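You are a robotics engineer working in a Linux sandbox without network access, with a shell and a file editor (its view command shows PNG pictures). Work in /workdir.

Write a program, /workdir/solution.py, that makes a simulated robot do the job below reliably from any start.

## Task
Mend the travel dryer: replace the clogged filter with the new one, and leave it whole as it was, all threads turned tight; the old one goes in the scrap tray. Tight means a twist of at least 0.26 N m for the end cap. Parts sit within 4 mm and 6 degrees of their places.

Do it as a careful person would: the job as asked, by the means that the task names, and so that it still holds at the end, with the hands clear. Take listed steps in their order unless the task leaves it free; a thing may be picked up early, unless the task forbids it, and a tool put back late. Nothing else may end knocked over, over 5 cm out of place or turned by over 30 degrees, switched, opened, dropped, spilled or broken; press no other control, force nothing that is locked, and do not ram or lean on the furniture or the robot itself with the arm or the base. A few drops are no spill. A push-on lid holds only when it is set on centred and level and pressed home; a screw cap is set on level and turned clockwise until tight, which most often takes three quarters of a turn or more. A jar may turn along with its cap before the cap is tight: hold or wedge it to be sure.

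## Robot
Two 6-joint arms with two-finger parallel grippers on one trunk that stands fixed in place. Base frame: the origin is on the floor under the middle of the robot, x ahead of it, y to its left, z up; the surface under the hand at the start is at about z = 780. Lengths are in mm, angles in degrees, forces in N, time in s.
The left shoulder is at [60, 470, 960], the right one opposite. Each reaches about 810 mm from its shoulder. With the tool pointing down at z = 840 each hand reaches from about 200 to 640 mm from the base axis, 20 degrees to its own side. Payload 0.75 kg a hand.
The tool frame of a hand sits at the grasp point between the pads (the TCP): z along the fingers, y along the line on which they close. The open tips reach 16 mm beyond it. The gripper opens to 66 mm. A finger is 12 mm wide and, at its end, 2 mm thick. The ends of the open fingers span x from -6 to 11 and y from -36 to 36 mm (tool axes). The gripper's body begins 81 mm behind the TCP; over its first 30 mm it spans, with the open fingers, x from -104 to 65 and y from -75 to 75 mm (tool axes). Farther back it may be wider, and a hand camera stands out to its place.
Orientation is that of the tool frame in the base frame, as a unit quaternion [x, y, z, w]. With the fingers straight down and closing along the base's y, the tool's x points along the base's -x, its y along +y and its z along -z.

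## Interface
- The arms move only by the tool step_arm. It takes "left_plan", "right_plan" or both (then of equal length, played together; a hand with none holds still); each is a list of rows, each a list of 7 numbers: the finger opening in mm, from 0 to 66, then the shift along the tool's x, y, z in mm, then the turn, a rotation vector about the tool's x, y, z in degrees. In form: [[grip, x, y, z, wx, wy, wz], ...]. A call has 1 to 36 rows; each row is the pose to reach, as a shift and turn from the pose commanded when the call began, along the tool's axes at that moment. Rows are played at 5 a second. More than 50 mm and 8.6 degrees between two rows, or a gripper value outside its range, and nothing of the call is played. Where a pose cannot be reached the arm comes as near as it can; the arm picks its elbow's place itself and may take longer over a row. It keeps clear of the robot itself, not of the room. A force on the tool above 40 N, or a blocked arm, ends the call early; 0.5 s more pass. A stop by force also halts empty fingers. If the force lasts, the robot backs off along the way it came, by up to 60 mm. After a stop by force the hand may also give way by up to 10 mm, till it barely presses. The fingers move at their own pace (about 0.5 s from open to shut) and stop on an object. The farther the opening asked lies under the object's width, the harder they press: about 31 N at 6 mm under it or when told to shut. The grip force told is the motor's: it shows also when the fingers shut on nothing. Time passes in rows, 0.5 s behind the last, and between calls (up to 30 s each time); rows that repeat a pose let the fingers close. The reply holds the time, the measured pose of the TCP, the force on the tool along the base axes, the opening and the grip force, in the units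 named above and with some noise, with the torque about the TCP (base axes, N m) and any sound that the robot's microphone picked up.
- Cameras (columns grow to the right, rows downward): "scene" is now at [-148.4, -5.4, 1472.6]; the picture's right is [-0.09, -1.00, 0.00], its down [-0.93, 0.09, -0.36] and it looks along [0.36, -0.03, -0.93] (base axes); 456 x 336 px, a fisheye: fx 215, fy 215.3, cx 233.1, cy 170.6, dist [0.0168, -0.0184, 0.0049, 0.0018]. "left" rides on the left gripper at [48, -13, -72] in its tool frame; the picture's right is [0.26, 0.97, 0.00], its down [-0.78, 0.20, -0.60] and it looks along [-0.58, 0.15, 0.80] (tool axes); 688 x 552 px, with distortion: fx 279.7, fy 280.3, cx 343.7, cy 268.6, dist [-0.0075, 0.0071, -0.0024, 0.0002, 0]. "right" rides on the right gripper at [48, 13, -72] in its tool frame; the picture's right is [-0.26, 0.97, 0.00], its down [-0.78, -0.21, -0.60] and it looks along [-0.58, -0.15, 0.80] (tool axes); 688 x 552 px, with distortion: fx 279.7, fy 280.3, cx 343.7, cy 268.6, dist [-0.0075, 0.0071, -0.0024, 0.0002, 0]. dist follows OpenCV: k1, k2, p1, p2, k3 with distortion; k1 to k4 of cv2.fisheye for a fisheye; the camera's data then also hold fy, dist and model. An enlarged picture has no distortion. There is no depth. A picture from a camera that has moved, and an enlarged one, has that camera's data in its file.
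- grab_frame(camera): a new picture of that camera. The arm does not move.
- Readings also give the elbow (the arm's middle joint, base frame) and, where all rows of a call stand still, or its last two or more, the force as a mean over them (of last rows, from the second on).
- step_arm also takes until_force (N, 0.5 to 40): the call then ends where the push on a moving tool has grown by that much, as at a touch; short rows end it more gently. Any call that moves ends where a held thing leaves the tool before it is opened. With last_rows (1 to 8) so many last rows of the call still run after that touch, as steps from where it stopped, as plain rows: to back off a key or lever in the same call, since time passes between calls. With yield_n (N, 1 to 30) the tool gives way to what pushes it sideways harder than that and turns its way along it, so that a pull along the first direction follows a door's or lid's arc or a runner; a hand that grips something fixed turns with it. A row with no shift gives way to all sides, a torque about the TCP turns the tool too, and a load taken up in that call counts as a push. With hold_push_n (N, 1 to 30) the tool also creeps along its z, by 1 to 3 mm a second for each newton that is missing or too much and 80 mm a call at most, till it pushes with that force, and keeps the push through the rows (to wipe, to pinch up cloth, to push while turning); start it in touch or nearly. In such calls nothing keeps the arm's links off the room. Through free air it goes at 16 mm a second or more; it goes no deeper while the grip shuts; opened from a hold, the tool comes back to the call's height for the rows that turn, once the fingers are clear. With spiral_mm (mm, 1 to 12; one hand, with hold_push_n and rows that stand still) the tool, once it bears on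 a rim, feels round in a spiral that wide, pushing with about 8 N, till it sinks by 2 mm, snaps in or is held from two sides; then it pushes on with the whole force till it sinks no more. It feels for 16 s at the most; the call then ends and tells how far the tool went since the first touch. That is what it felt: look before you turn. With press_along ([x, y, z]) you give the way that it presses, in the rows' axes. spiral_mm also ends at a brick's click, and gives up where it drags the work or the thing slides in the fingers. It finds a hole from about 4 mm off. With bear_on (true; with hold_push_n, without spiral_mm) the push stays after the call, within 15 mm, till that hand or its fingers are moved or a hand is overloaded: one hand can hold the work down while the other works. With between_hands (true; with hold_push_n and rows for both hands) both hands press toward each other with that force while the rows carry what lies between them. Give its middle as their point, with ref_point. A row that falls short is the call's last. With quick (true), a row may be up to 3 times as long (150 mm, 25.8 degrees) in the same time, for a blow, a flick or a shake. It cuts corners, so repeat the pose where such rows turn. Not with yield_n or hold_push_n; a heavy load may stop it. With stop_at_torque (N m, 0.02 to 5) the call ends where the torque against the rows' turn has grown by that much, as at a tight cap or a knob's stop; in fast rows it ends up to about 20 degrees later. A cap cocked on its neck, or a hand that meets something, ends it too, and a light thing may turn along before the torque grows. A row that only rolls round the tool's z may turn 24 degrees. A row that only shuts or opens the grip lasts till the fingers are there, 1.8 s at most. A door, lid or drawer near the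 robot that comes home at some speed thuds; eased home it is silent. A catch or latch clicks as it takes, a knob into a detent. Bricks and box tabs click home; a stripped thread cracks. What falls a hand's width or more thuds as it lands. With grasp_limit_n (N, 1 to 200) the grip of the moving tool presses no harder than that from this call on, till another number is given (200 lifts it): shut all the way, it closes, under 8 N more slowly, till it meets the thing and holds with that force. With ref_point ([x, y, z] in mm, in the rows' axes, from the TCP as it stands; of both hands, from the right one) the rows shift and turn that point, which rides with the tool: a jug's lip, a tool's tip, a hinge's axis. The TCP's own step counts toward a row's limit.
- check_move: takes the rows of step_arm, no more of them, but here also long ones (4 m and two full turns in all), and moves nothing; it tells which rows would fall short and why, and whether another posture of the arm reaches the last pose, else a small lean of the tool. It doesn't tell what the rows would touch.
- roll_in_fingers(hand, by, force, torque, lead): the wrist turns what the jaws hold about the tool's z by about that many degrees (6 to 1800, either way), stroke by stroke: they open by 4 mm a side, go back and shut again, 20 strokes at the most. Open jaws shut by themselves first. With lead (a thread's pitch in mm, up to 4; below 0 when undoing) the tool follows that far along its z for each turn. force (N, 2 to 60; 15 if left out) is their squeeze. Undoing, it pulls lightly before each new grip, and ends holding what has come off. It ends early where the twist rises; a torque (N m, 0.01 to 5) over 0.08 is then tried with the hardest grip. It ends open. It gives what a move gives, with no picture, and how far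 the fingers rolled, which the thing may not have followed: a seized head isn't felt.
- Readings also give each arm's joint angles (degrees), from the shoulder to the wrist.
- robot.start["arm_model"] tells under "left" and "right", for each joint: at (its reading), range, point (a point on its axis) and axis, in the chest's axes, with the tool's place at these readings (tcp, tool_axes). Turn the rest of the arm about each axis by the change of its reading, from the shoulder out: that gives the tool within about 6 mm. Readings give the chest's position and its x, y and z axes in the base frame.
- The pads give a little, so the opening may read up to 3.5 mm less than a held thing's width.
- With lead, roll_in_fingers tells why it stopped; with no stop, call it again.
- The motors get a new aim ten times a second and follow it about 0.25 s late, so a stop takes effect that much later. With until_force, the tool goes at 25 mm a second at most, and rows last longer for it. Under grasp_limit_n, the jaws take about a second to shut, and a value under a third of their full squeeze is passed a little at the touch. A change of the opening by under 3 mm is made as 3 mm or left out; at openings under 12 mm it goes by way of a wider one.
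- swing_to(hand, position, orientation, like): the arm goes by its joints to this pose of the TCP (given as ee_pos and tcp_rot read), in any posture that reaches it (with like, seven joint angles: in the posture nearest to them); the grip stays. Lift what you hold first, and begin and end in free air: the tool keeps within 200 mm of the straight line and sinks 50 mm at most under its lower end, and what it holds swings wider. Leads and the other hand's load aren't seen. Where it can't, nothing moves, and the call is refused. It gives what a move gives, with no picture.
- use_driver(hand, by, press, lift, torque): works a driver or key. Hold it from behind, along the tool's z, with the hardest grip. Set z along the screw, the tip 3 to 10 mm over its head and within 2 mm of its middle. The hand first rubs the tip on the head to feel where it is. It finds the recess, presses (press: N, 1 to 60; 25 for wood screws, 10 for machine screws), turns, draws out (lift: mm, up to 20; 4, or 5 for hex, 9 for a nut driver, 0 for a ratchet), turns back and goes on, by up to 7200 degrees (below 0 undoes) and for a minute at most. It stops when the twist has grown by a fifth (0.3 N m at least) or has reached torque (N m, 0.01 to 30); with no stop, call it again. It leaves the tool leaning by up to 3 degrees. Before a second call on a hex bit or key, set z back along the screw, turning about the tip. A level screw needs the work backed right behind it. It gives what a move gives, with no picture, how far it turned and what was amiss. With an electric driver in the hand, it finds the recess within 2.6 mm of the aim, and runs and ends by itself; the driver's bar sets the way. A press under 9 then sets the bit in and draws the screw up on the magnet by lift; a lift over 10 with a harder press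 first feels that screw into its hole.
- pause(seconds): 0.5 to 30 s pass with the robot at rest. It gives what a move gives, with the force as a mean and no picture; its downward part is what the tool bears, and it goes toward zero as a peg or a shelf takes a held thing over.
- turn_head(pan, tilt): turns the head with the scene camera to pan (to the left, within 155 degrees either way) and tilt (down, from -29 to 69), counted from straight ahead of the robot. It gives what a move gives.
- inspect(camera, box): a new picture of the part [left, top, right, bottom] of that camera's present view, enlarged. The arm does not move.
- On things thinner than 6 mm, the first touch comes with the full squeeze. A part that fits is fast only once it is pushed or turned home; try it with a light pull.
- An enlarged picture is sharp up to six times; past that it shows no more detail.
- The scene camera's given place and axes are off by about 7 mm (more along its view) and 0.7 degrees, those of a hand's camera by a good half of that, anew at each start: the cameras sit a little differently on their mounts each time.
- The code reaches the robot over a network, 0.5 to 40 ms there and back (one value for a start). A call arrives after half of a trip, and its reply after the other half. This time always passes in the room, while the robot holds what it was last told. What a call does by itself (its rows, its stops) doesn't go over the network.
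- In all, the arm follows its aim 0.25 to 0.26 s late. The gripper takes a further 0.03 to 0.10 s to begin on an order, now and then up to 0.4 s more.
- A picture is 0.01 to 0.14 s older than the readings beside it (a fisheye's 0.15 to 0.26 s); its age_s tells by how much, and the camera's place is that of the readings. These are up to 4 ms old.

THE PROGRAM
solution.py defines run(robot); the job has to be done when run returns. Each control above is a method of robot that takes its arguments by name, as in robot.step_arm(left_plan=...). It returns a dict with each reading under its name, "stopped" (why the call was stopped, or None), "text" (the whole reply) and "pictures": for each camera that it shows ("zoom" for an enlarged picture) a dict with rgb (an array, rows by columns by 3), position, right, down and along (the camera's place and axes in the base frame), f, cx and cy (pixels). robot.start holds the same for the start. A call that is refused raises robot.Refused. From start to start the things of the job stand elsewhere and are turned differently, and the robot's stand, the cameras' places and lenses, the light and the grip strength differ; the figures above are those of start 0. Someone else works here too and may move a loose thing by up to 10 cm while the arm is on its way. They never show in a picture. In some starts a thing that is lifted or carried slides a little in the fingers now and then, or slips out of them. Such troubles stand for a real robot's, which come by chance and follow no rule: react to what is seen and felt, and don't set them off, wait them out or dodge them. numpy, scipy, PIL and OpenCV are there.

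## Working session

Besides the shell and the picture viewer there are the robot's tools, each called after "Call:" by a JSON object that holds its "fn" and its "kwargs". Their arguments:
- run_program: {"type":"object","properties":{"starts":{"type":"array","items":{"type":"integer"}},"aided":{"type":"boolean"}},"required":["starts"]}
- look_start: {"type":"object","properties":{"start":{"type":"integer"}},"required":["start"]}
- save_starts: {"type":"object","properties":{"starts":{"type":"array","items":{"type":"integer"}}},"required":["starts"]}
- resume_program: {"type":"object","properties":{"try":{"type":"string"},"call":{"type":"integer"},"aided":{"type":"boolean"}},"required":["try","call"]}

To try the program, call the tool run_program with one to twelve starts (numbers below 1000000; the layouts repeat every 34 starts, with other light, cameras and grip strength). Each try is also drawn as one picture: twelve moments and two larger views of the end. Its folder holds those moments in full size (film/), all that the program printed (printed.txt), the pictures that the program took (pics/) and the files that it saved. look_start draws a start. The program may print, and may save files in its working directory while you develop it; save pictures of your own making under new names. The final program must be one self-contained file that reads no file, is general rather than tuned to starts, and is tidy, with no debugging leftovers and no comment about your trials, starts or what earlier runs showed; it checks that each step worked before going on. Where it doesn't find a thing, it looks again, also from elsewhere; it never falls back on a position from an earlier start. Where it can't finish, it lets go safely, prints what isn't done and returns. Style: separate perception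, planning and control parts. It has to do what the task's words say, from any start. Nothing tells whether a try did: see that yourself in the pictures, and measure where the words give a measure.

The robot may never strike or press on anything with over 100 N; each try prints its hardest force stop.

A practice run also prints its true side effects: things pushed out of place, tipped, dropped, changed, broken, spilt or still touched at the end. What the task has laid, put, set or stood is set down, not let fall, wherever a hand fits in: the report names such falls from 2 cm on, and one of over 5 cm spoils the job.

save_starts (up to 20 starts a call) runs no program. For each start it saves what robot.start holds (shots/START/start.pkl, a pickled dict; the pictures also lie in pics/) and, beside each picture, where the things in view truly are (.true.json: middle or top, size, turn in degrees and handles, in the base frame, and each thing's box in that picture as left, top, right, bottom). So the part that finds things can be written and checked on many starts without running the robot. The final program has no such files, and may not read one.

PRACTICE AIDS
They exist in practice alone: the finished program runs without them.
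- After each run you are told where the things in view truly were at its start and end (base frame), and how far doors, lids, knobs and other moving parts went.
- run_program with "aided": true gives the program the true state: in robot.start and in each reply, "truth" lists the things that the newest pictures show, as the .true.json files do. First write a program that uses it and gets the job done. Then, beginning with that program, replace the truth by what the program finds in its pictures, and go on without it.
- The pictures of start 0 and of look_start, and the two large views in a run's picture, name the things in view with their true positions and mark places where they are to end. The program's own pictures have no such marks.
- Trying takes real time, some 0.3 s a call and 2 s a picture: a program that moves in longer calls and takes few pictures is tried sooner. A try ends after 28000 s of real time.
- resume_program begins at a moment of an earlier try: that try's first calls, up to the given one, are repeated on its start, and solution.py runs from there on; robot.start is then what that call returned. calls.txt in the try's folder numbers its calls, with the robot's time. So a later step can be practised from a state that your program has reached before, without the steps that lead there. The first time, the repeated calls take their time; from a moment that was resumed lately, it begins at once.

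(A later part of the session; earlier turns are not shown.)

```bash
cd /workdir/dev; cat p_head.py p_plan.py p_arm.py
```

```text
"""Replace the travel dryer's clogged filter.

The end cap is unscrewed and the mesh cover lifted off, and both are stood on the table. The clogged filter goes in the
scrap tray. Then the new filter, the cover and the cap go on, and the cap is turned tight.

Perception fits the outlines of the round parts to the pictures. Planning chooses the hand, its stance and the places
for parts. Control moves the soft arms. The job ties them together and takes up again after a step has gone wrong.
Lengths are in mm, angles in degrees and forces in N; places are in the base frame unless it is said otherwise.
"""

from dataclasses import dataclass, replace
from itertools import product

import cv2
import numpy as np
from scipy.spatial.transform import Rotation


# ======================================================================================================================
# Geometry
# ======================================================================================================================

UP = np.array([0.0, 0.0, 1.0])


def unit(v):
    return np.asarray(v, float) / np.linalg.norm(v)


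def turn(vector):
    """Rotation matrix of a rotation vector in degrees."""
    return Rotation.from_rotvec(np.asarray(vector, float), degrees=True).as_matrix()


def turn_vector(matrix):
    return Rotation.from_matrix(matrix).as_rotvec(degrees=True)


def swing(a, b):
    """Rotation vector (degrees) of the shortest turn from direction a to direction b."""
    normal = np.cross(a, b)
    sine = np.linalg.norm(normal)
    return normal * np.degrees(np.arctan2(sine, np.dot(a, b))) / max(sine, 1e-12)


def angle_between(a, b):
    return float(np.linalg.norm(swing(a, b)))


def circle(radius, count):
    """Points on a level circle round the origin."""
    angles = np.linspace(0, 2 * np.pi, count, endpoint=False)
    return radius * np.column_stack([np.cos(angles), np.sin(angles), 0 * angles])


def level_grid(reach, step):
    """A square grid of level offsets round the origin."""
    span = np.arange(-reach, reach + step / 2, step)
    return np.stack(np.meshgrid(span, span, [0.0], indexing="ij"), -1)[:, :, 0]


def level_distance(a, b):
    return float(np.linalg.norm((np.asarray(a) - b)[:2]))


def frame_about(axis):
    """Rotation matrix whose third column is the axis."""
    x = unit(np.cross(np.eye(3)[np.argmin(np.abs(axis))], axis))
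    return np.column_stack([x, np.cross(axis, x), axis])


# ======================================================================================================================
# Planning
# ======================================================================================================================

SHOULDERS = {"left": np.array([60.0, 470.0, 960.0]), "right": np.array([60.0, -470.0, 960.0])}
HAND_LENGTH = 200.0                     # from the wrist to the TCP
ARM_LENGTH = 606.0                      # from the shoulder to the wrist, stretched
ARM_SPAN = (250.0, 596.0)               # usable distances from the shoulder to the wrist
LEAST_BEND = 20.0                       # of the wrist, which is singular when straight
BASE_FRONT = 255.0                      # near the table, the robot's base is in the way up to this x
PINCH = np.array([0.0, 0.0, 9.0])       # tool point that goes on a gripped part's axis
FINGERTIP = np.array([10.0, 0, 16.0])   # its corner that is lowest when the tool leans
TRAVEL_HEIGHT = TABLE + 235
HAND_BOXES = np.array([[[-14, -50, -25], [15, 50, 16]], [[-24, -65, -66], [21, 65, -25]],
                       [[-25, -77, -111], [25, 77, -66]], [[-110, -30, -135], [0, 30, -65]],
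                       [[25, -28, -95], [65, 28, -58]], [[-35, -35, -235], [35, 35, -111]]], float)


def bearing(side, point):
    offset = np.asarray(point)[:2] - SHOULDERS[side][:2]
    return np.degrees(np.arctan2(offset[1], offset[0]))


def nearest_first(point):
    return sorted(SHOULDERS, key=lambda side: np.linalg.norm(point - SHOULDERS[side]))


@dataclass(frozen=True)
class Stance:
    """How a hand stands over a place: leaning outward, and swivelled from the line through its shoulder."""
    side: str
    lean: float
    swivel: float = 0.0

    @property
    def upright(self):
        """The vertical in the tool frame."""
        return turn([0, self.lean, 0]) @ -UP

    @property
    def tip_depth(self):
        """How far the fingertips reach below the pinch point."""
        return (PINCH - FINGERTIP) @ self.upright

    def axes(self, point):
        heading = bearing(self.side, point) + self.swivel
        return turn(UP * heading) @ turn([0, -self.lean, 0]) @ np.diag([-1.0, 1.0, -1.0])

    def pose(self, point):
        """The tool pose that pinches at this point."""
        axes = self.axes(point)
        return point - axes @ PINCH, axes

    def vantage(self, point):
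        """A pose above this point, from which the camera sees it aslant; on the dryer, with the body under it."""
        tcp, axes = self.pose(point + 60 * UP)
        back = 48 if point[2] > BODY_TOP - 20 else max(30 - 1.5 * self.lean, 0)
        return tcp + back * unit(axes[:, 0] * [1, 1, 0]), axes


def lean_for(axis):
    """The lean at which an axis, given in the tool frame, stands upright."""
    return float(np.degrees(np.arctan2(-axis[0], -axis[2])))


def wrist_offset(side, tcp, axes):
    return tcp - HAND_LENGTH * axes[:, 2] - SHOULDERS[side]


def in_reach(side, tcp, axes, spare=0.0):
    wrist = wrist_offset(side, tcp, axes)
    span = np.linalg.norm(wrist)
    if not ARM_SPAN[0] <= span <= ARM_SPAN[1] - spare:
        return False
    forearm = turn(unit(np.cross(UP, wrist)) * np.degrees(np.arccos(span / ARM_LENGTH))) @ wrist
    return angle_between(forearm, axes[:, 2]) > LEAST_BEND


def leaned_into_reach(side, tcp, axes):
    """The tool's axes, leaned outward as far as the arm needs to stretch to this point."""
    across = turn(UP * bearing(side, tcp)) @ [0, -1.0, 0]
    options = (turn(across * lean) @ axes for lean in range(0, 42, 3))
    return next((leaned for leaned in options if np.linalg.norm(wrist_offset(side, tcp, leaned)) < ARM_SPAN[1] - 6),
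                axes)


def lookout(side, point):
    """A pose high over the table from which the hand's camera has this point clear of the fingers."""
    for lean in range(0, 46, 5):
        axes = Stance(side, lean).axes(point)
        sight = axes @ [-25, 0, 230]
        tcp = point + sight * (TRAVEL_HEIGHT - point[2]) / sight[2]
        if in_reach(side, tcp, axes, 6):
            break
    return tcp, axes


def dryer_obstacle(dryer, handle):
    """Balls (x, y, z, radius) that enclose the dryer and the stand's post."""
    foot = np.append(dryer[:2], 0.0)
    return np.array([[*(foot + UP * z), 30] for z in np.arange(TABLE + 20, BODY_TOP + 20, 15)]
                    + [[*(foot + UP * HANDLE_HEIGHT + handle * out), 18] for out in range(30, 145, 10)]
                    + [[*(foot + UP * z + handle * 105), 15] for z in np.arange(TABLE + 15, HANDLE_HEIGHT, 15)])


def leaflet_obstacle(foot):
    """Balls that cover the leaflet's face, which leans back from its foot."""
    if foot is None:
        return np.zeros((0, 4))
    along = unit(foot[0] - foot[1])
    bases = np.linspace(foot[0] + 20 * along, foot[1] - 20 * along, 24)
    rises = np.linspace(0 * UP, np.cross(along, UP) * LEAFLET_DEPTH + UP * LEAFLET_HEIGHT, 16)
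    return np.array([[*(base + rise), 6] for base in bases for rise in rises])


def finger_obstacle(tcp, axes):
    """Balls just outside the tips of the open fingers."""
    return np.array([[*(tcp + axes @ [0, aside, 12]), 3] for aside in (-42, 42)])


def clearance(tcp, axes, balls):
    """Least gap between the balls and the hand on its way straight down to this pose."""
    balls = balls[np.linalg.norm(balls[:, :2] - tcp[:2], axis=1) < 220]
    local = (balls[:, None, :3] - tcp - np.outer(range(0, 120, 20), UP)) @ axes
    outside = np.maximum(HAND_BOXES[:, 0] - local[:, :, None], local[:, :, None] - HAND_BOXES[:, 1])
    return (np.linalg.norm(np.maximum(outside, 0), axis=-1).min(axis=(1, 2)) - balls[:, 3]).min(initial=100.0)


def rated_stance(side, lean, point, balls):
    """The merit of the best stance with this lean at a point on the dryer or the table, and that stance; or None."""
    if point[2] > BODY_TOP - 20:
        stance = Stance(side, lean)
        return (0.0, stance) if in_reach(side, *stance.pose(point + 40 * UP), 10) else None
    options = []
    for swivel in range(-120, 121, 15):
        stance = Stance(side, lean, swivel)
        pose = stance.pose(point)
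        gap = clearance(*pose, balls) if in_reach(side, *pose, 4) else 0.0
        if gap > 12:
            cramped = max(BASE_FRONT + 15 + lean - point[0], 0) * lean / 10
            options.append((min(gap - 40, 0) - 0.1 * abs(swivel) - cramped, stance))
    return max(options, key=lambda option: option[0], default=None)


def plan_carry(source, target, balls, least_lean=0):
    """The stance in which to take a part at one point so that it can be set upright at another, or None."""
    options = []
    for side in SHOULDERS:
        for lean in range(least_lean, 41, 5):
            take, put = (rated_stance(side, lean, point, balls) for point in (source, target))
            if take and put:
                options.append((take[0] + put[0] - 0.4 * abs(lean - 20), take[1]))
    return max(options, key=lambda option: option[0], default=(0, None))[1]


def plan_take_off(point, axis):
    """Stances that take a part off the dryer, best first, each with the lean that then has the part upright.

    A part that hangs askew is gripped across its slant.
    """
    options = []
    for side, lean, swivel in product(SHOULDERS, range(0, 41, 10), range(-120, 121, 10)):
        stance = Stance(side, lean, swivel)
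        held = axis @ stance.axes(point)
        if abs(held[1]) < 0.15 and -5 < lean_for(held) < 45 and in_reach(side, *stance.pose(point + 40 * UP), 10):
            cost = abs(lean - 21) + 0.3 * abs(swivel) + 100 * abs(held[1]) + nearest_first(point).index(side)
            options.append((cost, stance, lean_for(held)))
    return [option[1:] for option in sorted(options, key=lambda option: option[0])]


def plan_offer(side, lean):
    """The stance in which a hand that took a part at this lean holds it up from below, and the place for that.

    Its fingers then close across those of the other hand, which comes from above.
    """
    sign = np.sign(SHOULDERS[side][1])
    return Stance(side, lean - 180, 180 + 45 * sign), np.array([265, -90 * sign, TABLE + 420])


def pointing_ahead(side):
    """The pose through which a hand turns from down to up by rolling its forearm, with the wrist bent all the way."""
    tcp = SHOULDERS[side] * [0, 0.17, 0] + [400, 0, TABLE + 380]
    return tcp, turn([0, -90, 0]) @ Stance(side, 15).axes(SHOULDERS[side] * [1, 0, 1])


def plan_strokes(point, tilts):
    """Stances for turning the cap at this point, best first, with how far the hand can swivel to either side."""
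    for lean, sweep in ((0, 155), (12, 60), (16, 60), (20, 55), (25, 50), (30, 45), (35, 40), (40, 30)):
        for side in nearest_first(point):
            poses = [Stance(side, lean, swivel).pose(point + 8 * UP) for swivel in (-sweep, sweep)]
            if all(in_reach(side, tcp, tilts[side].T @ axes, 10) for tcp, axes in poses):
                yield Stance(side, lean), sweep


def plan_parking(side, lean, part, spots, balls):
    """The best of these spots (merit, place) for this hand to stand the part on, or None."""
    best = (-np.inf, None)
    for merit, spot in sorted(spots, key=lambda item: -item[0]):
        if merit <= best[0]:
            break
        rating = spot[0] > BASE_FRONT + 25 and rated_stance(side, lean, spot + part.pinch * UP, balls)
        if rating and merit + 2 * rating[0] > best[0]:
            best = merit + 2 * rating[0], spot
    return best[1]


def parking_spots(top, dryer, taken):
    """Bare places on the table, with their merit: best are roomy ones near the dryer and near the robot."""
    room, xy = free_room(top)[::8, ::8].ravel(), top.xy[::8, ::8].reshape(-1, 2)
    for place in taken:
        room = np.minimum(room, np.linalg.norm(xy - place[:2], axis=1) - 45)
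    merit = np.minimum(room, 70) - 0.1 * np.abs(np.linalg.norm(xy - dryer[:2], axis=1) - 220) - 0.15 * xy[:, 0]
    return [(merit[i], np.append(xy[i], TABLE)) for i in np.flatnonzero(room > 42)]


# ======================================================================================================================
# Control
# ======================================================================================================================

OPEN = 66.0
STILL = np.zeros(3), np.zeros(3)


class Trouble(Exception):
    """A step didn't work."""


class Rig:
    """The robot and its latest readings."""

    def __init__(self, robot):
        self.robot, self.readings = robot, robot.start

    def call(self, name, **arguments):
        try:
            reply = getattr(self.robot, name)(**arguments)
        except self.robot.Refused as refusal:
            raise Trouble(f"{name} was refused: {refusal}") from refusal
        if "left_ee_pos" in reply:
            self.readings = reply
        return reply

    def picture(self, camera, middle=None, size=None, frame=None):
        """A new picture; with middle and size (pixels), that part of the frame enlarged."""
        if middle is None:
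            return self.call("grab_frame", camera=camera)["pictures"][camera]
        corner = np.clip(middle - size / 2, 0, frame - size)
        box = [int(v) for v in (*corner, *(corner + size))]
        return self.call("inspect", camera=camera, box=box)["pictures"]["zoom"]


class Head:
    """The head and its camera."""

    def __init__(self, rig):
        self.rig = rig
        self.wide = None

    def face_table(self):
        self.rig.call("turn_head", pan=4, tilt=52)
        self.wide = View(self.rig.picture("scene"))

    def look(self, point, size):
        """A view of so many of the wide view's pixels about a point, enlarged."""
        return View(self.rig.picture("scene", self.wide.project(point), np.full(2, size), self.wide.size))


class Arm:
    """One arm with its gripper and camera. Its poses are corrected for the tilt that the readings miss."""

    def __init__(self, rig, side):
        self.rig, self.side = rig, side
        self.opening = OPEN
        self.tilt = np.zeros(3)         # rotation vector, in axes that turn with the arm about its shoulder
        self.camera = None              # the wide view in the tool frame
        self.camera_turn = np.eye(3)
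        self.part = self.held = None    # what it holds, and its placed shape in the tool frame

    def reading(self, name):
        return np.array(self.rig.readings[f"{self.side}_{name}"], float)

    def correction(self, tcp):
        return turn(turn(UP * bearing(self.side, tcp)) @ self.tilt)

    @property
    def read_pose(self):
        return self.reading("ee_pos"), Rotation.from_quat(self.reading("tcp_rot")).as_matrix()

    @property
    def pose(self):
        tcp, axes = self.read_pose
        return tcp, self.correction(tcp) @ axes

    @property
    def pinch_point(self):
        tcp, axes = self.pose
        return tcp + axes @ PINCH

    @property
    def width(self):
        return float(self.reading("grip_width"))

    @property
    def swivel(self):
        tcp, axes = self.pose
        return (np.degrees(np.arctan2(-axes[0, 1], axes[1, 1])) - bearing(self.side, tcp) + 180) % 360 - 180

    @property
    def twist(self):
        """The torque against a clockwise turn about the vertical, from the joint that rolls the hand."""
        along = -self.pose[1][:, 2]
        return float(self.reading("moment") @ along / along[2])

    @property
    def carried(self):
        """What it holds, in the base frame."""
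        return self.held.moved(*self.pose)

    @property
    def holds(self):
        return abs(self.width - self.part.width) < 4

    @property
    def lean(self):
        """How far the tool leans when the held part is upright."""
        return lean_for(self.held.axis)

    def holding_pose(self, stance, origin, axis=UP):
        """The tool pose, near the stance's, that has the held part on this axis with its underside here."""
        axes = stance.axes(origin)
        axes = turn(swing(axes @ self.held.axis, axis)) @ axes
        return origin - axes @ self.held.origin, axes

    # Moves

    def play(self, steps, **options):
        """Play steps (shift, rotation vector; along the tool's axes). Returns why they were stopped, or None."""
        rows = [[float(v) for v in (self.opening, *shift, *rotation)] for shift, rotation in steps]
        return self.rig.call("step_arm", **{f"{self.side}_plan": rows}, **options)["stopped"]

    def move(self, tcp, axes, stride=30.0, **options):
        """Go straight to a pose. Each call also takes up what the soft joints have left of the last one."""
        while True:
            start, start_axes = self.read_pose
            shift = start_axes.T @ (tcp - start)
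            rotation = turn_vector(start_axes.T @ self.correction(tcp).T @ axes)
            count = int(max(np.linalg.norm(shift) / stride, np.linalg.norm(rotation) / 7.5)) + 1
            shares = np.minimum(np.arange(1, min(count + 1, 36) + 1) / count, 1)
            stopped = self.play([(shift * share, rotation * share) for share in shares], **options)
            if stopped or count <= 36:
                return stopped

    def go(self, tcp, axes, stride=30.0):
        """Move through free air, leaning the tool where the pose is out of reach."""
        correction = self.correction(tcp)
        stopped = self.move(tcp, correction @ leaned_into_reach(self.side, tcp, correction.T @ axes), stride)
        if stopped:
            raise Trouble(f"the {self.side} arm was stopped: {stopped}")

    def rise(self, height):
        tcp, axes = self.pose
        for _ in range(2):
            if self.pose[0][2] < height - 12:
                self.go(np.append(tcp[:2], height), axes)

    def back_off(self):
        """Draw the open fingers sideways off the cap: one that rubs on it while rising takes the dryer along."""
        tcp, axes = self.pose
        back = unit(axes[:, 0] * [1, 1, 0])
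        back *= np.sign(back @ (SHOULDERS[self.side] - tcp))
        self.play([(way * back @ axes, np.zeros(3)) for way in (8, 16, 24, 30, 30)])

    def travel(self, tcp, axes):
        """Go up, across and down, so as to arrive from above."""
        start = self.pose[0]
        far = np.linalg.norm((tcp - start)[:2]) > 45
        height = max(tcp[2] + 15, TRAVEL_HEIGHT if far else 0)
        if far:
            self.rise(height)
        if abs(self.swivel) > 55:
            self.spin(-self.swivel)
        self.go(np.append(tcp[:2], height), axes)
        self.go(tcp, axes)

    def withdraw(self):
        """Go aside, out of the other arm's way and out of the head's sight of the table."""
        rest = SHOULDERS[self.side] * [0, 0.85, 0] + [290, 0, TABLE + 280]
        if np.linalg.norm(self.pose[0] - rest) > 30:
            self.travel(rest, Stance(self.side, self.lean if self.part else -10).axes(rest))

    def creep(self, tcp, axes):
        """Go up or down in short steps, steering sideways: the joints' friction then acts steadily.

        Returns whether it got there.
        """
        way = np.sign(tcp[2] - self.pose[0][2])
        unanswered = 0.0
        while unanswered < (25 if way < 0 else 40):
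            here, here_axes = self.pose
            left = way * (tcp[2] - here[2])
            if left < 0.8:
                return True
            step = min(left + 0.5, 3.0 if left < 12 else 6.0)
            if self.move(here + np.append(0.6 * (tcp - here)[:2], way * step),
                         turn(0.3 * turn_vector(axes @ here_axes.T)) @ here_axes):
                break
            unanswered += step - way * (self.pose[0][2] - here[2])
        return False

    def lower(self, tcp, axes, tolerance):
        """Creep down to a pose; again, from higher up, where that ends too far aside. Returns whether it got down."""
        for again in range(4):
            if again:
                self.go(tcp + 35 * UP, axes)
            if not self.creep(tcp, axes):
                return False
            if level_distance(self.pose[0], tcp) < tolerance + 0.3 * again:
                break
        return True

    def touch_down(self, way, force):
        """Go straight down, by this way at most, till something bears this force. Returns whether something does."""
        tcp, axes = self.pose
        for _ in range(4):
            before = self.pose[0][2]
            if not self.move(tcp - way * UP, axes, 3.0, until_force=force):
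                return False
            # The joints' friction can stop the move as well, so it counts only once the hand gets no further.
            if before - self.pose[0][2] < 2.5 or not self.holds:
                break
        return True

    def spin(self, angle, axis=-UP, shift=np.zeros(3), trim=np.zeros(3), pace=20.0, **options):
        """Turn about an axis (tool frame) through the middle of the held part, or else the pinch point.

        The shift and the trim, a small rotation vector, are in the base frame and are spread over the turn.
        """
        shift, trim = self.pose[1].T @ shift, self.pose[1].T @ trim
        pivot = self.held.at(self.part.pinch) if self.part else PINCH
        if axis[0] or trim.any():
            pace = min(pace, 7.5)
        count = min(int((abs(angle) + np.linalg.norm(trim)) / pace) + 1, 35)
        steps = []
        for share in np.minimum(np.arange(1, count + 2) / count, 1):
            rotation = axis * angle * share
            if trim.any():
                rotation = turn_vector(turn(trim * share) @ turn(rotation))
            steps.append((pivot - turn(rotation) @ pivot + shift * share, rotation))
        return self.play(steps, **options)

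    def grip(self, part, seen, squeeze):
        self.opening = 0.0
        self.play([STILL] * 3, grasp_limit_n=squeeze)
        if abs(self.width - part.width) > 4:
            raise Trouble(f"the fingers missed the {part.name}")
        self.part, self.held = part, seen.relative_to(*self.pose)
        self.held.origin[1] = 0.0

    def open(self, opening=OPEN):
        self.opening, self.part, self.held = opening, None, None
        self.play([STILL] * 2)

    # Sight

    def calibrate(self):
        """Find the camera's true place on the hand from the open fingers. Returns how well they fitted."""
        picture = self.rig.picture(self.side)
        tcp, axes = self.read_pose
        given = picture_axes(picture) @ axes
        self.camera = View(picture, axes.T @ (picture["position"] - tcp), given)
        quality = calibrate_mount(self.camera, self.width)
        self.camera_turn = given.T @ self.camera.axes
        return quality

    def look(self, point, zoom=2.0):
        """A view from the hand, enlarged about a point."""
        tcp, axes = self.pose
        size = self.camera.size
        picture = (self.rig.picture(self.side) if zoom == 1 else
                   self.rig.picture(self.side, self.camera.project(axes.T @ (point - tcp)), size / zoom, size))
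        view = View(picture, tcp + axes @ self.camera.position,
                    picture_axes(picture) @ self.read_pose[1] @ self.camera_turn @ axes.T)
        view.blockers = [Fingers(tcp, axes, self.width)]
        return view

    def learn_tilt(self, upright):
        """Correct the poses by a thing that is known to stand upright. Returns that thing, corrected too."""
        tcp = self.pose[0]
        change = swing(upright.axis, UP)
        self.tilt += turn(UP * -bearing(self.side, tcp)) @ change
        return upright.moved(tcp - turn(change) @ tcp, turn(change))
```

```bash
cd /workdir/dev; cat p_round.py p_shapes.py p_scene.py
```

```text
# ======================================================================================================================
# Perception: fitting round things
# ======================================================================================================================

class Shape:
    """A body of revolution about z.

    rims: circles (radius, z, cue); walls: conical outlines (r0, z0, r1, z1, cue);
    solids: tubes (bore radius, r0, z0, r1, z1) that hide what lies behind them.
    """

    def __init__(self, rims=(), walls=(), solids=()):
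        self.rims, self.walls, self.solids = list(rims), list(walls), list(solids)

    def raised(self, dz):
        return Shape([(r, z + dz, cue) for r, z, cue in self.rims],
                     [(r0, z0 + dz, r1, z1 + dz, cue) for r0, z0, r1, z1, cue in self.walls],
                     [(bore, r0, z0 + dz, r1, z1 + dz) for bore, r0, z0, r1, z1 in self.solids])

    def __add__(self, other):
        return Shape(self.rims + other.rims, self.walls + other.walls, self.solids + other.solids)

    def hides(self, points, eye):
        """Which lines of sight from the eye to the points (own frame) cross a solid."""
        sight = eye - points
        rise = np.where(np.abs(sight[:, 2]) < 1e-6, 1e-6, sight[:, 2])
        nearest = -np.sum(points[:, :2] * sight[:, :2], axis=1) / np.maximum(np.sum(sight[:, :2] ** 2, axis=1), 1e-9)
        hidden = np.zeros(len(points), bool)
        for bore, r0, z0, r1, z1 in self.solids:
            ends = np.clip([(z0 + 0.05 - points[:, 2]) / rise, (z1 - 0.05 - points[:, 2]) / rise], 0, 1)
            first, last = ends.min(axis=0), ends.max(axis=0)
            probes = points + np.array([first, last, np.clip(nearest, first, last)])[..., None] * sight
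            radii = np.hypot(probes[..., 0], probes[..., 1])
            inside = radii < np.interp(probes[..., 2], [z0, z1], [r0, r1]) - 0.05
            hidden |= (last > first) & inside.any(axis=0) & (radii.max(axis=0) > bore + 0.05)
        return hidden

    def outline(self, eye):
        """Edge points seen from the eye (own frame), with tangents, outward directions and cues."""
        bearing, distance = np.arctan2(eye[1], eye[0]), max(np.hypot(eye[0], eye[1]), 1e-6)
        pieces = []
        for radius, z, cue in self.rims:
            phi = bearing + np.linspace(0, 2 * np.pi, int(radius * 2.5) + 12, endpoint=False)
            radial = np.column_stack([np.cos(phi), np.sin(phi), 0 * phi])
            pieces.append((radial * radius + UP * z, np.cross(UP, radial), radial, cue))
        for r0, z0, r1, z1, cue in self.walls:
            t = np.tile(np.linspace(0.15, 0.85, int(abs(z1 - z0) / 2.5) + 1), 2)
            radius, z, slope = r0 + t * (r1 - r0), z0 + t * (z1 - z0), (r1 - r0) / (z1 - z0)
            cosine = (radius + slope * (eye[2] - z)) / distance
            phi = bearing + np.arccos(np.clip(cosine, -1, 1)) * np.repeat([-1, 1], len(t) // 2)
            radial = np.column_stack([np.cos(phi), np.sin(phi), 0 * phi])
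            keep = np.abs(cosine) < 0.95
            pieces.append(((radial * radius[:, None] + np.outer(z, UP))[keep], (radial * slope + UP)[keep],
                           radial[keep], cue))
        points, tangents, outwards = (np.vstack([piece[k] for piece in pieces]) for k in range(3))
        cues = np.concatenate([np.full(len(piece[0]), piece[3]) for piece in pieces])
        seen = ~self.hides(points, eye)
        return points[seen], tangents[seen], outwards[seen], cues[seen]


class Placed:
    """A shape at a place: its origin, its axis, and how well a picture bore it out (0 to 1)."""

    def __init__(self, shape, origin, axis, quality=0.0):
        self.shape, self.origin, self.axis = shape, np.array(origin, float), unit(axis)
        self.quality = quality

    def at(self, height):
        return self.origin + height * self.axis

    def moved(self, shift, axes):
        return Placed(self.shape, shift + axes @ self.origin, axes @ self.axis, self.quality)

    def relative_to(self, tcp, axes):
        return self.moved(-axes.T @ tcp, axes.T)

    def hides(self, points, view):
        frame = frame_about(self.axis)
        return self.shape.hides((points - self.origin) @ frame, (view.position - self.origin) @ frame)

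    def edges(self, view):
        frame = frame_about(self.axis)
        points, tangents, outwards, cues = self.shape.outline((view.position - self.origin) @ frame)
        points = points @ frame.T + self.origin
        pixels, normals = view.normals(points, tangents @ frame.T, outwards @ frame.T)
        keep = view.shows(points)
        return points[keep], pixels[keep], normals[keep], cues[keep]


# How far edges are sought in the rounds of a fit, in pixels.
COARSE, FINE = (9, 7, 5, 4, 3, 2, 2), (6, 4, 3, 2, 2)


def best_fit(fits):
    return max(fits, key=lambda fit: fit.quality)


def clarity(contrast):
    return np.clip((contrast - 0.02) / 0.06, 0, 1)


def agreement(offsets, contrast):
    return float(np.mean(clarity(contrast) * np.exp(-0.5 * (offsets / 0.9) ** 2)))


def beyond_chance(view, fit):
    """A fit's quality, less what an outline beside it gets: hair and print have edges everywhere."""
    _, pixels, normals, cues = fit.edges(view)
    if len(pixels) == 0:
        return 0.0
    return fit.quality - np.mean([agreement(*find_edges(view, pixels + aside * normals, normals, cues, 2))
                                  for aside in (-9, -5, 5, 9)])


def refine(view, start, guess, leeway, reaches):
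    """Pull a placed shape onto the picture's edges.

    The leeway (sideways and in height in mm, tilt in degrees) is how far it may lie from the guess.
    """
    fit = Placed(start.shape, start.origin, start.axis)
    stiffness = 30 / np.repeat(leeway, (2, 1, 3)) ** 2
    for reach in reaches:
        points, pixels, normals, cues = fit.edges(view)
        if len(points) < 20:
            return Placed(fit.shape, guess.origin, guess.axis)
        offsets, contrast = find_edges(view, pixels, normals, cues, reach)
        fit.quality = agreement(offsets, contrast)
        pull = np.r_[guess.origin - fit.origin, swing(fit.axis, guess.axis)]
        jacobian = view.jacobian(points, normals, fit.origin)
        step = robust_step(jacobian, offsets, clarity(contrast), reach / 2, stiffness, pull)
        fit.origin, fit.axis = fit.origin + step[:3], turn(step[3:]) @ fit.axis
    shift = fit.origin - guess.origin
    off = np.linalg.norm(shift[:2]), abs(shift[2]), angle_between(fit.axis, guess.axis)
    return fit if np.all(np.subtract(off, leeway) < 1) else Placed(fit.shape, guess.origin, guess.axis)


def likely_places(view, guess, radius, depth, count):
    """The placings within radius (across the picture) and depth (along the sight) whose outline meets most edges."""
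    sight = guess.origin - view.position
    distance = np.linalg.norm(sight)
    shrink = max(1.0, 0.8 * view.focal[0] / distance)
    shifts = np.arange(-int(radius), int(radius) + 1.0)
    grey, red = (cv2.GaussianBlur(cv2.resize(image, None, fx=1 / shrink, fy=1 / shrink, interpolation=cv2.INTER_AREA),
                                  (0, 0), 0.8) for image in (view.grey, view.red))
    slopes = np.pad([cv2.Sobel(image, cv2.CV_32F, *order) / 4 / (grey + 25)
                     for image in (grey, red) for order in ((1, 0), (0, 1))], ((0, 0), (1, 1), (1, 1)))
    found = []
    for further in np.linspace(-depth, depth, 2 * int(depth / distance / 0.045) + 3):
        moved = Placed(guess.shape, guess.origin + sight / distance * further, guess.axis)
        points, pixels, normals, cues = moved.edges(view)
        scales = view.focal[0] / ((points - view.position) @ view.axes[2])
        score = np.zeros((len(shifts), len(shifts)), np.float32)
        for pixel, scale, (nx, ny), cue in zip(pixels, scales, normals, cues):
            columns, rows = ((pixel[:, None] + scale * shifts + 0.5) / shrink + 1).astype(int)
            gx, gy, rx, ry = slopes.take(rows, axis=1, mode="clip").take(columns, axis=2, mode="clip")
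            across = edge_response(cue, gx * nx + gy * ny, rx * nx + ry * ny)
            score += np.clip(across - 0.5 * np.abs(gx * ny - gy * nx), -0.03, 0.12)
        score = cv2.GaussianBlur(score, (0, 0), 0.7) / max(len(pixels), 30)
        peaks = np.argwhere(score == cv2.dilate(score, np.ones((7, 7))))
        for row, column in peaks[np.argsort(-score[tuple(peaks.T)])[:count]]:
            origin = moved.origin + shifts[[column, row]] @ view.axes[:2]
            found.append((score[row, column], Placed(guess.shape, origin, guess.axis)))
    return [placed for _, placed in sorted(found, key=lambda item: -item[0])[:count]]


def locate(view, guess, leeway, count=5):
    """Best fit of a shape within a leeway of a guess."""
    def best_from(starts, reaches):
        return best_fit(refine(view, start, guess, leeway, reaches) for start in starts)

    likely = likely_places(view, guess, leeway[0] + leeway[1] / 2, leeway[1] + leeway[0] / 4, count)
    best = best_from([guess] + likely, COARSE)
    sight = unit(best.origin - view.position)
    up = unit(best.axis - sight * (best.axis @ sight))
    for _ in range(3):
        # Rims that lie close together are easily mistaken for each other, so try the neighbouring places too.
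        before = best.quality
        nudges = [0 * up, 2 * up, -2 * up, 4 * sight + up, 4 * sight - up, -4 * sight + up, -4 * sight - up]
        near = best_from([Placed(best.shape, best.origin + nudge, best.axis) for nudge in nudges], FINE)
        best = best_fit([near, best])
        if best.quality < before + 0.03:
            break
    return best


# ======================================================================================================================
# Perception: the dryer and its parts
# ======================================================================================================================

# The dryer's shapes count z from the top of its body, the loose parts' from their undersides.
BODY = Shape(rims=[(28.4, -0.5, RED_INSIDE), (28.9, -4.1, RED_INSIDE), (29.1, -6.5, RED_OUTSIDE),
                   (22.3, -92.3, RED_INSIDE)],
             walls=[(28.8, -50, 28.8, -8, RED_INSIDE), (28.1, -65, 29.0, -53, RED_INSIDE),
                    (26.0, -80, 28.3, -65, RED_INSIDE)],
             solids=[(0, 28.3, -50, 28.3, -0.6), (0, 27.8, -65, 28.4, -50), (0, 25.7, -80, 27.8, -65),
                     (0, 22.2, -92.3, 25.7, -80)])
SPIGOT = Shape(rims=[(12.3, 0, RED_OUTSIDE)], walls=[(12.6, 1, 12.6, 20, RED_OUTSIDE)], solids=[(0, 12.1, 0, 12.1, 21)])
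THREAD = Shape(rims=[(8.95, 31.5, ANY), (10.4, 29.4, ANY)],
               solids=[(0, 9.9, 21, 9.9, 29.4), (0, 9.9, 29.4, 8.85, 31.5)])
FILTER_SHAPE = Shape(rims=[(22.85, 21.3, ANY), (13.1, 21.3, ANY), (22.95, 0, ANY), (13.05, 0, ANY)],
                     walls=[(23.05, 1, 23.05, 21, ANY)], solids=[(13.2, 22.75, 0, 22.75, 21.3)])
COVER_SHAPE = Shape(rims=[(25.55, 24.1, ANY), (12.0, 24.1, ANY), (12.0, 22.1, ANY), (26.4, 0, ANY)],
                    walls=[(26.45, 1, 26.45, 21, ANY)],
                    solids=[(12.1, 25.45, 22.1, 25.45, 24.1), (24, 26.2, 0, 26.2, 22.1)])
CAP_SHAPE = Shape(rims=[(27.4, 13.9, ANY), (28.6, 1.3, DARK_INSIDE)], walls=[(28.65, 1.5, 28.65, 12, DARK_INSIDE)],
                  solids=[(0, 28.4, 1.3, 28.4, 12), (0, 28.4, 12, 27.3, 13.9)])
UPTURNED_COVER = Shape(rims=[(26.4, 24.1, ANY), (24.4, 24.1, ANY), (12.0, 2, ANY), (12.0, 0, ANY), (25.55, 0, ANY)],
                       walls=[(26.45, 3, 26.45, 23, ANY)],
                       solids=[(12.1, 25.45, 0, 25.45, 2), (24.5, 26.2, 2, 26.2, 24.1)])
UPTURNED_CAP = Shape(rims=[(28.0, 14, ANY), (10.9, 14, ANY), (28.6, 1.5, DARK_INSIDE)], walls=CAP_SHAPE.walls,
                     solids=[(0, 28.4, 1.5, 28.4, 12.7), (0, 28.4, 12.7, 27.9, 14)])

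TABLE = 780.0
BODY_TOP = TABLE + 140
THREAD_TOP, THREAD_LENGTH, PITCH = 31.5, 6.0, 2.0
HANDLE_HEIGHT = TABLE + 105
TRAY_FLOOR, TRAY_DEPTH = TABLE + 4, 22.0
TRAY_SIZE = np.array([130.0, 110.0])
LEAFLET_WIDTH, LEAFLET_HEIGHT, LEAFLET_DEPTH = 420.0, 265.0, 160.0
TRAY_HUES, DRYER_HUES = (-0.1, 0.115), (0.115, 0.3)
STRAY = 150.0                           # how far round its last place a missing part is looked for first


@dataclass(frozen=True)
class Part:
    name: str
    shape: Shape
    width: float        # between the pads
    height: float
    pinch: float        # height at which it is gripped
    seat: float         # of its underside over the body's top, when fitted
    tone: tuple         # least and greatest brightness of its top, the table's being 1
    squeeze: float
    upright: object = None      # for a part that lies upside down: the same part on its foot


CAP = Part("end cap", CAP_SHAPE, 55.7, 14.0, 10.0, 24.0, (0.0, 0.55), 25)
COVER = Part("mesh cover", COVER_SHAPE, 52.2, 24.1, 16.0, 0.0, (0.4, 1.5), 15)
OLD_FILTER = Part("clogged filter", FILTER_SHAPE, 44.5, 21.3, 15.0, 0.0, (0.0, 0.62), 15)
NEW_FILTER = Part("new filter", FILTER_SHAPE, 44.5, 21.3, 15.0, 0.0, (0.62, 2.0), 15)
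UPTURNED = [replace(COVER, shape=UPTURNED_COVER, upright=COVER), replace(CAP, shape=UPTURNED_CAP, upright=CAP)]


def dryer_shape(fitted):
    """The dryer with these parts on it, innermost first."""
    shape = BODY + SPIGOT + THREAD
    for part in fitted:
        shape += part.shape.raised(part.seat)
    return shape


def locate_dryer(view, guess, fitted, leeway):
    """Fit the dryer with these parts on it. As they have play on the spigot, they only hide in the last fit."""
    whole = locate(view, Placed(dryer_shape(fitted), guess.origin, guess.axis), leeway)
    if whole.quality == 0 or not fitted:
        return whole
    core = dryer_shape([part for part in fitted if part is CAP])
    start = Placed(Shape(core.rims, core.walls, whole.shape.solids), whole.origin, whole.axis)
    return best_fit([refine(view, start, guess, leeway, (6, 5, 4, 3, 2, 2)), whole])


def locate_leaning(view, guess, leeway):
    """Fit a tall shape whose tilt is hardly known. Its near end fits at any tilt, so swing it about that end."""
    fit = locate(view, guess, leeway)
    for step in (0.13, 0.065, 0.035):
        axes = [unit(fit.axis + aside) for aside in circle(step, 7)]
        fit = best_fit([fit] + [refine(view, Placed(fit.shape, fit.at(15) - 15 * axis, axis), guess, leeway, COARSE)
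                                for axis in axes])
    return fit


def locate_whole_dryer(view, guess, leeway):
    """Fit the dryer, whatever is on it and however the view is tilted."""
    options = [[NEW_FILTER, COVER, CAP][:count] for count in range(4)]
    fits = [locate_leaning(view, Placed(dryer_shape(fitted), guess.origin, guess.axis), leeway) for fitted in options]
    rough = best_fit(fits)
    if rough.quality < 0.4:
        body = Shape(BODY.rims, BODY.walls, dryer_shape([COVER, CAP]).solids)
        return best_fit([rough, locate_leaning(view, Placed(body, guess.origin, guess.axis), leeway)])
    return locate_dryer(view, rough, options[fits.index(rough)], (6, 6, 4))


def locate_askew(view, guess, radius):
    """Fit a part that may lean by up to 45 degrees, with the least lean that suits the picture."""
    fits = []
    for leans in ([0 * UP], circle(0.32, 7), circle(0.72, 12)):
        fits += [locate(view, Placed(guess.shape, guess.origin, UP + aside), (radius, 15, 12)) for aside in leans]
        if best_fit(fits).quality > 0.6:
            break
    return best_fit(fits)


def identify(view, guess, leeway):
    """Fit a loose part; or another part, or one lying upside down, where that shape suits the thing better."""
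    fit = locate(view, guess, leeway)
    rivals = [part.shape for part in (NEW_FILTER, COVER, CAP, *UPTURNED) if part.shape is not guess.shape]
    return best_fit([fit] + [locate(view, Placed(shape, fit.origin, UP), (8, *leeway[1:])) for shape in rivals])


def locate_on_dryer(view, dryer, part):
    """Fit a part where it belongs on the dryer; the cap may stand anywhere on its thread."""
    rise, leeway = (THREAD_LENGTH / 2, (4, 6, 7)) if part is CAP else (0, (3, 3, 3))
    return locate(view, Placed(part.shape, dryer.at(part.seat + rise), dryer.axis), leeway)


def dryer_rise(before, after, middle):
    """How far the dryer's orange body has risen between two views from the same place."""
    across = unit(np.cross(UP, middle - before.position))
    points = middle + level_grid(80, 1) @ [across, UP, 0 * UP]

    def paint(view, rise):
        red, green, _ = np.moveaxis(sample(view.smooth, view.project(points + rise * UP)), -1, 0)
        return np.clip(10 * (red - green) / (red + green + 20) - 1, 0, 1)

    return min(range(-4, 25), key=lambda rise: np.abs(paint(after, rise) - paint(before, 0)).sum())


# ======================================================================================================================
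# Perception: the table from above
# ======================================================================================================================

class TopView:
    """Pictures resampled onto level planes, in colours relative to the table top's."""

    STEP = 2.0

    def __init__(self, views, low, high):
        self.views = views
        self.xy = np.stack(np.meshgrid(*(np.arange(a, b, self.STEP) for a, b in zip(low, high)), indexing="ij"), -1)
        self.white = np.ones(3)
        colours = self.colours(TABLE).reshape(-1, 3)
        colours = colours[(colours.min(axis=1) > 0.7 * colours.max(axis=1))]
        self.white = np.median(colours[colours[:, 1] >= np.percentile(colours[:, 1], 50)], axis=0)

    def colours(self, z):
        points = np.dstack([self.xy, np.full(self.xy.shape[:2], z)])
        total, weight = 0.0, 1e-6
        for view in self.views:
            pixels = view.project(points)
            share = np.clip(np.minimum(pixels, view.size - 1 - pixels).min(axis=-1, keepdims=True), 0, 20)
            total, weight = total + share * sample(view.smooth, pixels), weight + share
        return (total / weight / self.white).astype(np.float32)

    def painted(self, z, hues):
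        """Where the colour is a strong red within these hues (0 is red, 1 yellow)."""
        red, green, blue = np.moveaxis(self.colours(z), -1, 0)
        hue = (green - blue) / np.maximum(red - blue, 0.02)
        return (red - green > 0.16 * (red + green + 0.08)) & (hue > hues[0]) & (hue < hues[1])

    def disc(self, radius):
        span = np.arange(-int(radius / self.STEP), int(radius / self.STEP) + 1) * self.STEP
        return (np.hypot(span[:, None], span) <= radius).astype(np.uint8)

    def mean_within(self, image, radius):
        disc = self.disc(radius)
        return cv2.filter2D(image.astype(np.float32), -1, disc / disc.sum(), borderType=cv2.BORDER_CONSTANT)

    def value(self, image, xy):
        return sample(image.astype(np.float32), ((np.asarray(xy) - self.xy[0, 0]) / self.STEP)[..., ::-1])

    def peaks(self, score, count):
        cells = np.argwhere(score == cv2.dilate(score, self.disc(12)))
        return [self.xy[tuple(cell)] for cell in cells[np.argsort(-score[tuple(cells.T)])[:count]]]

    def best_view(self, point):
        return min(self.views, key=lambda view: np.abs(view.project(point) / view.size - 0.5).max())


def find_dryer(top, fitted):
    """The dryer's body as a placed shape, or None."""
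    layers = [top.mean_within(top.painted(BODY_TOP - depth, DRYER_HUES), 18) for depth in (55, 80, 100)]
    fits = []
    for xy in top.peaks(cv2.GaussianBlur(np.prod(layers, axis=0), (0, 0), 2), 3):
        guess = Placed(dryer_shape(fitted), [*xy, BODY_TOP], UP)
        fits.append(onto_level(top.best_view(guess.origin), guess, 25))
    best = best_fit(fits)
    return best if best.quality > 0.3 else None


def onto_level(view, guess, radius):
    """Fit a far, upright thing, and take its distance from the known height at which it stands."""
    fit = locate(view, guess, (radius + 12, 25, 1), count=3)
    sight = fit.origin - view.position
    fit.origin = view.position + sight * (guess.origin[2] - view.position[2]) / sight[2]
    return fit


def find_handle(top, dryer):
    """Level direction in which the dryer's handle stands out."""
    directions = circle(1, 120)
    along = dryer.origin + directions[:, None] * np.arange(50, 140, 4)[:, None]
    orange = top.value(top.mean_within(top.painted(HANDLE_HEIGHT, DRYER_HUES), 14), along[..., :2])
    return directions[orange.mean(axis=1).argmax()]


def find_tray(top):
    """Middle of the red tray's floor, or None."""
    red = top.painted(TRAY_FLOOR + TRAY_DEPTH - 6, TRAY_HUES).astype(np.uint8)
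    red = cv2.morphologyEx(red, cv2.MORPH_OPEN, top.disc(4))
    _, labels, stats, _ = cv2.connectedComponentsWithStats(cv2.morphologyEx(red, cv2.MORPH_CLOSE, top.disc(12)))
    for label in 1 + np.argsort(-stats[1:, cv2.CC_STAT_AREA])[:3]:
        middle, size, _ = cv2.minAreaRect(top.xy[labels == label].astype(np.float32))
        if np.all(np.abs(np.sort(size)[::-1] - TRAY_SIZE) < 28):
            return np.array([*middle, TRAY_FLOOR])
    return None


def find_leaflet(top, dryer):
    """The two ends of the foot of the leaflet that stands behind the dryer, left one first; None if none is near."""
    colours = top.colours(TABLE)
    grey = colours.mean(axis=2) + 0.01
    warmth = (colours[..., 0] - colours[..., 2]) / grey
    paper = ((grey > 0.45) & (warmth > 0.06) & (warmth < 0.3)).astype(np.float32)
    offsets = level_grid(250, top.STEP)
    best = (0.25, None)
    for angle in range(-36, 37, 2):
        behind, along, _ = np.moveaxis(offsets @ turn(UP * angle), -1, 0)
        sheet = (behind > 0) & (behind < 30) & (np.abs(along) < LEAFLET_WIDTH / 2)
        beside = ~sheet & (np.abs(behind) < 30) & (np.abs(along) < LEAFLET_WIDTH / 2 + 30)
        score = cv2.filter2D(paper, -1, (1.0 * sheet - beside) / sheet.sum(), borderType=cv2.BORDER_REPLICATE)
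        score *= top.xy[..., 0] > dryer[0] + 40
        if score.max() > best[0]:
            middle = np.append(top.xy.reshape(-1, 2)[score.argmax()], TABLE)
            best = score.max(), middle + np.outer([1, -1], turn(UP * angle)[:, 1] * LEAFLET_WIDTH / 2)
    return best[1]


def ring_score(top, part):
    """How well the edges round each place follow the circles of the part's top."""
    shade = np.log(top.colours(TABLE + part.height + 4) + 0.15)
    gx, gy = (cv2.Sobel(shade, cv2.CV_32F, *order) / 8 for order in ((0, 1), (1, 0)))
    strength = (gx * gx + gy * gy).sum(axis=2) + 0.03 ** 2
    fields = (gx * gx - gy * gy).sum(axis=2) / strength, 2 * (gx * gy).sum(axis=2) / strength
    x, y, _ = np.moveaxis(level_grid(34, top.STEP), -1, 0)
    radii = [radius for radius, z, _ in part.shape.rims if z > part.height - 1]
    rings = sum(np.exp(-0.5 * ((np.hypot(x, y) - radius) / 1.3) ** 2) for radius in radii)
    angle = 2 * np.arctan2(y, x)
    waves = np.cos(angle), np.sin(angle)
    return sum(cv2.filter2D(field, -1, rings * wave / rings.sum()) for field, wave in zip(fields, waves))


def find_parts(top, part, near=None):
    """Things that look like the part, standing upright on or just over the table; the nearest and most alike first."""
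    tone = top.colours(TABLE + part.height + 4).mean(axis=2)
    score = ring_score(top, part)
    places = top.peaks(score, 8)
    if near is not None:
        within = np.linalg.norm(top.xy - near[:2], axis=-1) < STRAY
        places = top.peaks(score * within, 4) + [xy for xy in places if level_distance(xy, near[:2]) > STRAY]
    fits = [onto_level(top.best_view([*xy, TABLE]), Placed(part.shape, [*xy, TABLE + 4], UP), 6) for xy in places
            if part.tone[0] <= np.median(top.value(tone, xy + circle(18, 16)[:, :2])) <= part.tone[1]]
    return sorted((fit for fit in fits if fit.quality > 0.3),
                  key=lambda fit: (near is not None and level_distance(fit.origin, near) > STRAY, -fit.quality))


def follow_tray(view, guess):
    """Middle of the tray's floor from a near view that shows only a part of it, or None."""
    offsets = level_grid(135, 3)
    points = guess + offsets + TRAY_DEPTH * UP
    seen = view.shows(points.reshape(-1, 3)).reshape(points.shape[:2])
    red, green, _ = np.moveaxis(sample(view.smooth, view.project(points)), -1, 0)
    painted = seen & (red - green > 0.16 * (red + green) + 10)
    if not painted.any():
        return None
    table = seen & ~painted & (green > 0.6 * np.median(red[painted]))
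    squares = [np.abs(offsets @ turn(UP * angle)).max(axis=-1) < TRAY_SIZE.mean() / 2 for angle in range(0, 90, 3)]
    score = np.max([cv2.filter2D(1.0 * painted - table, -1, 1.0 * square, borderType=cv2.BORDER_CONSTANT)
                    for square in squares], axis=0) / squares[0].sum()
    score = cv2.GaussianBlur(score, (0, 0), 2) - 0.0008 * np.linalg.norm(offsets, axis=-1)
    offset = offsets.reshape(-1, 3)[score.argmax()]
    return guess + offset if np.linalg.norm(offset) < 45 and score.max() > 0.2 else None


def free_room(top):
    """For each place, the distance to the nearest spot that isn't seen to be bare table."""
    colours = cv2.GaussianBlur(top.colours(TABLE), (0, 0), 0.8)
    grey = colours.mean(axis=2)
    shade = np.log(colours + 0.05)
    edge = np.hypot(cv2.Sobel(shade, cv2.CV_32F, 1, 0), cv2.Sobel(shade, cv2.CV_32F, 0, 1)).max(axis=2) / 8
    bare = (grey > 0.5) & (np.ptp(colours, axis=2) < 0.12 * grey) & (edge < 0.06)
    return cv2.distanceTransform(np.pad(bare, 1).astype(np.uint8), cv2.DIST_L2, 5)[1:-1, 1:-1] * top.STEP
```

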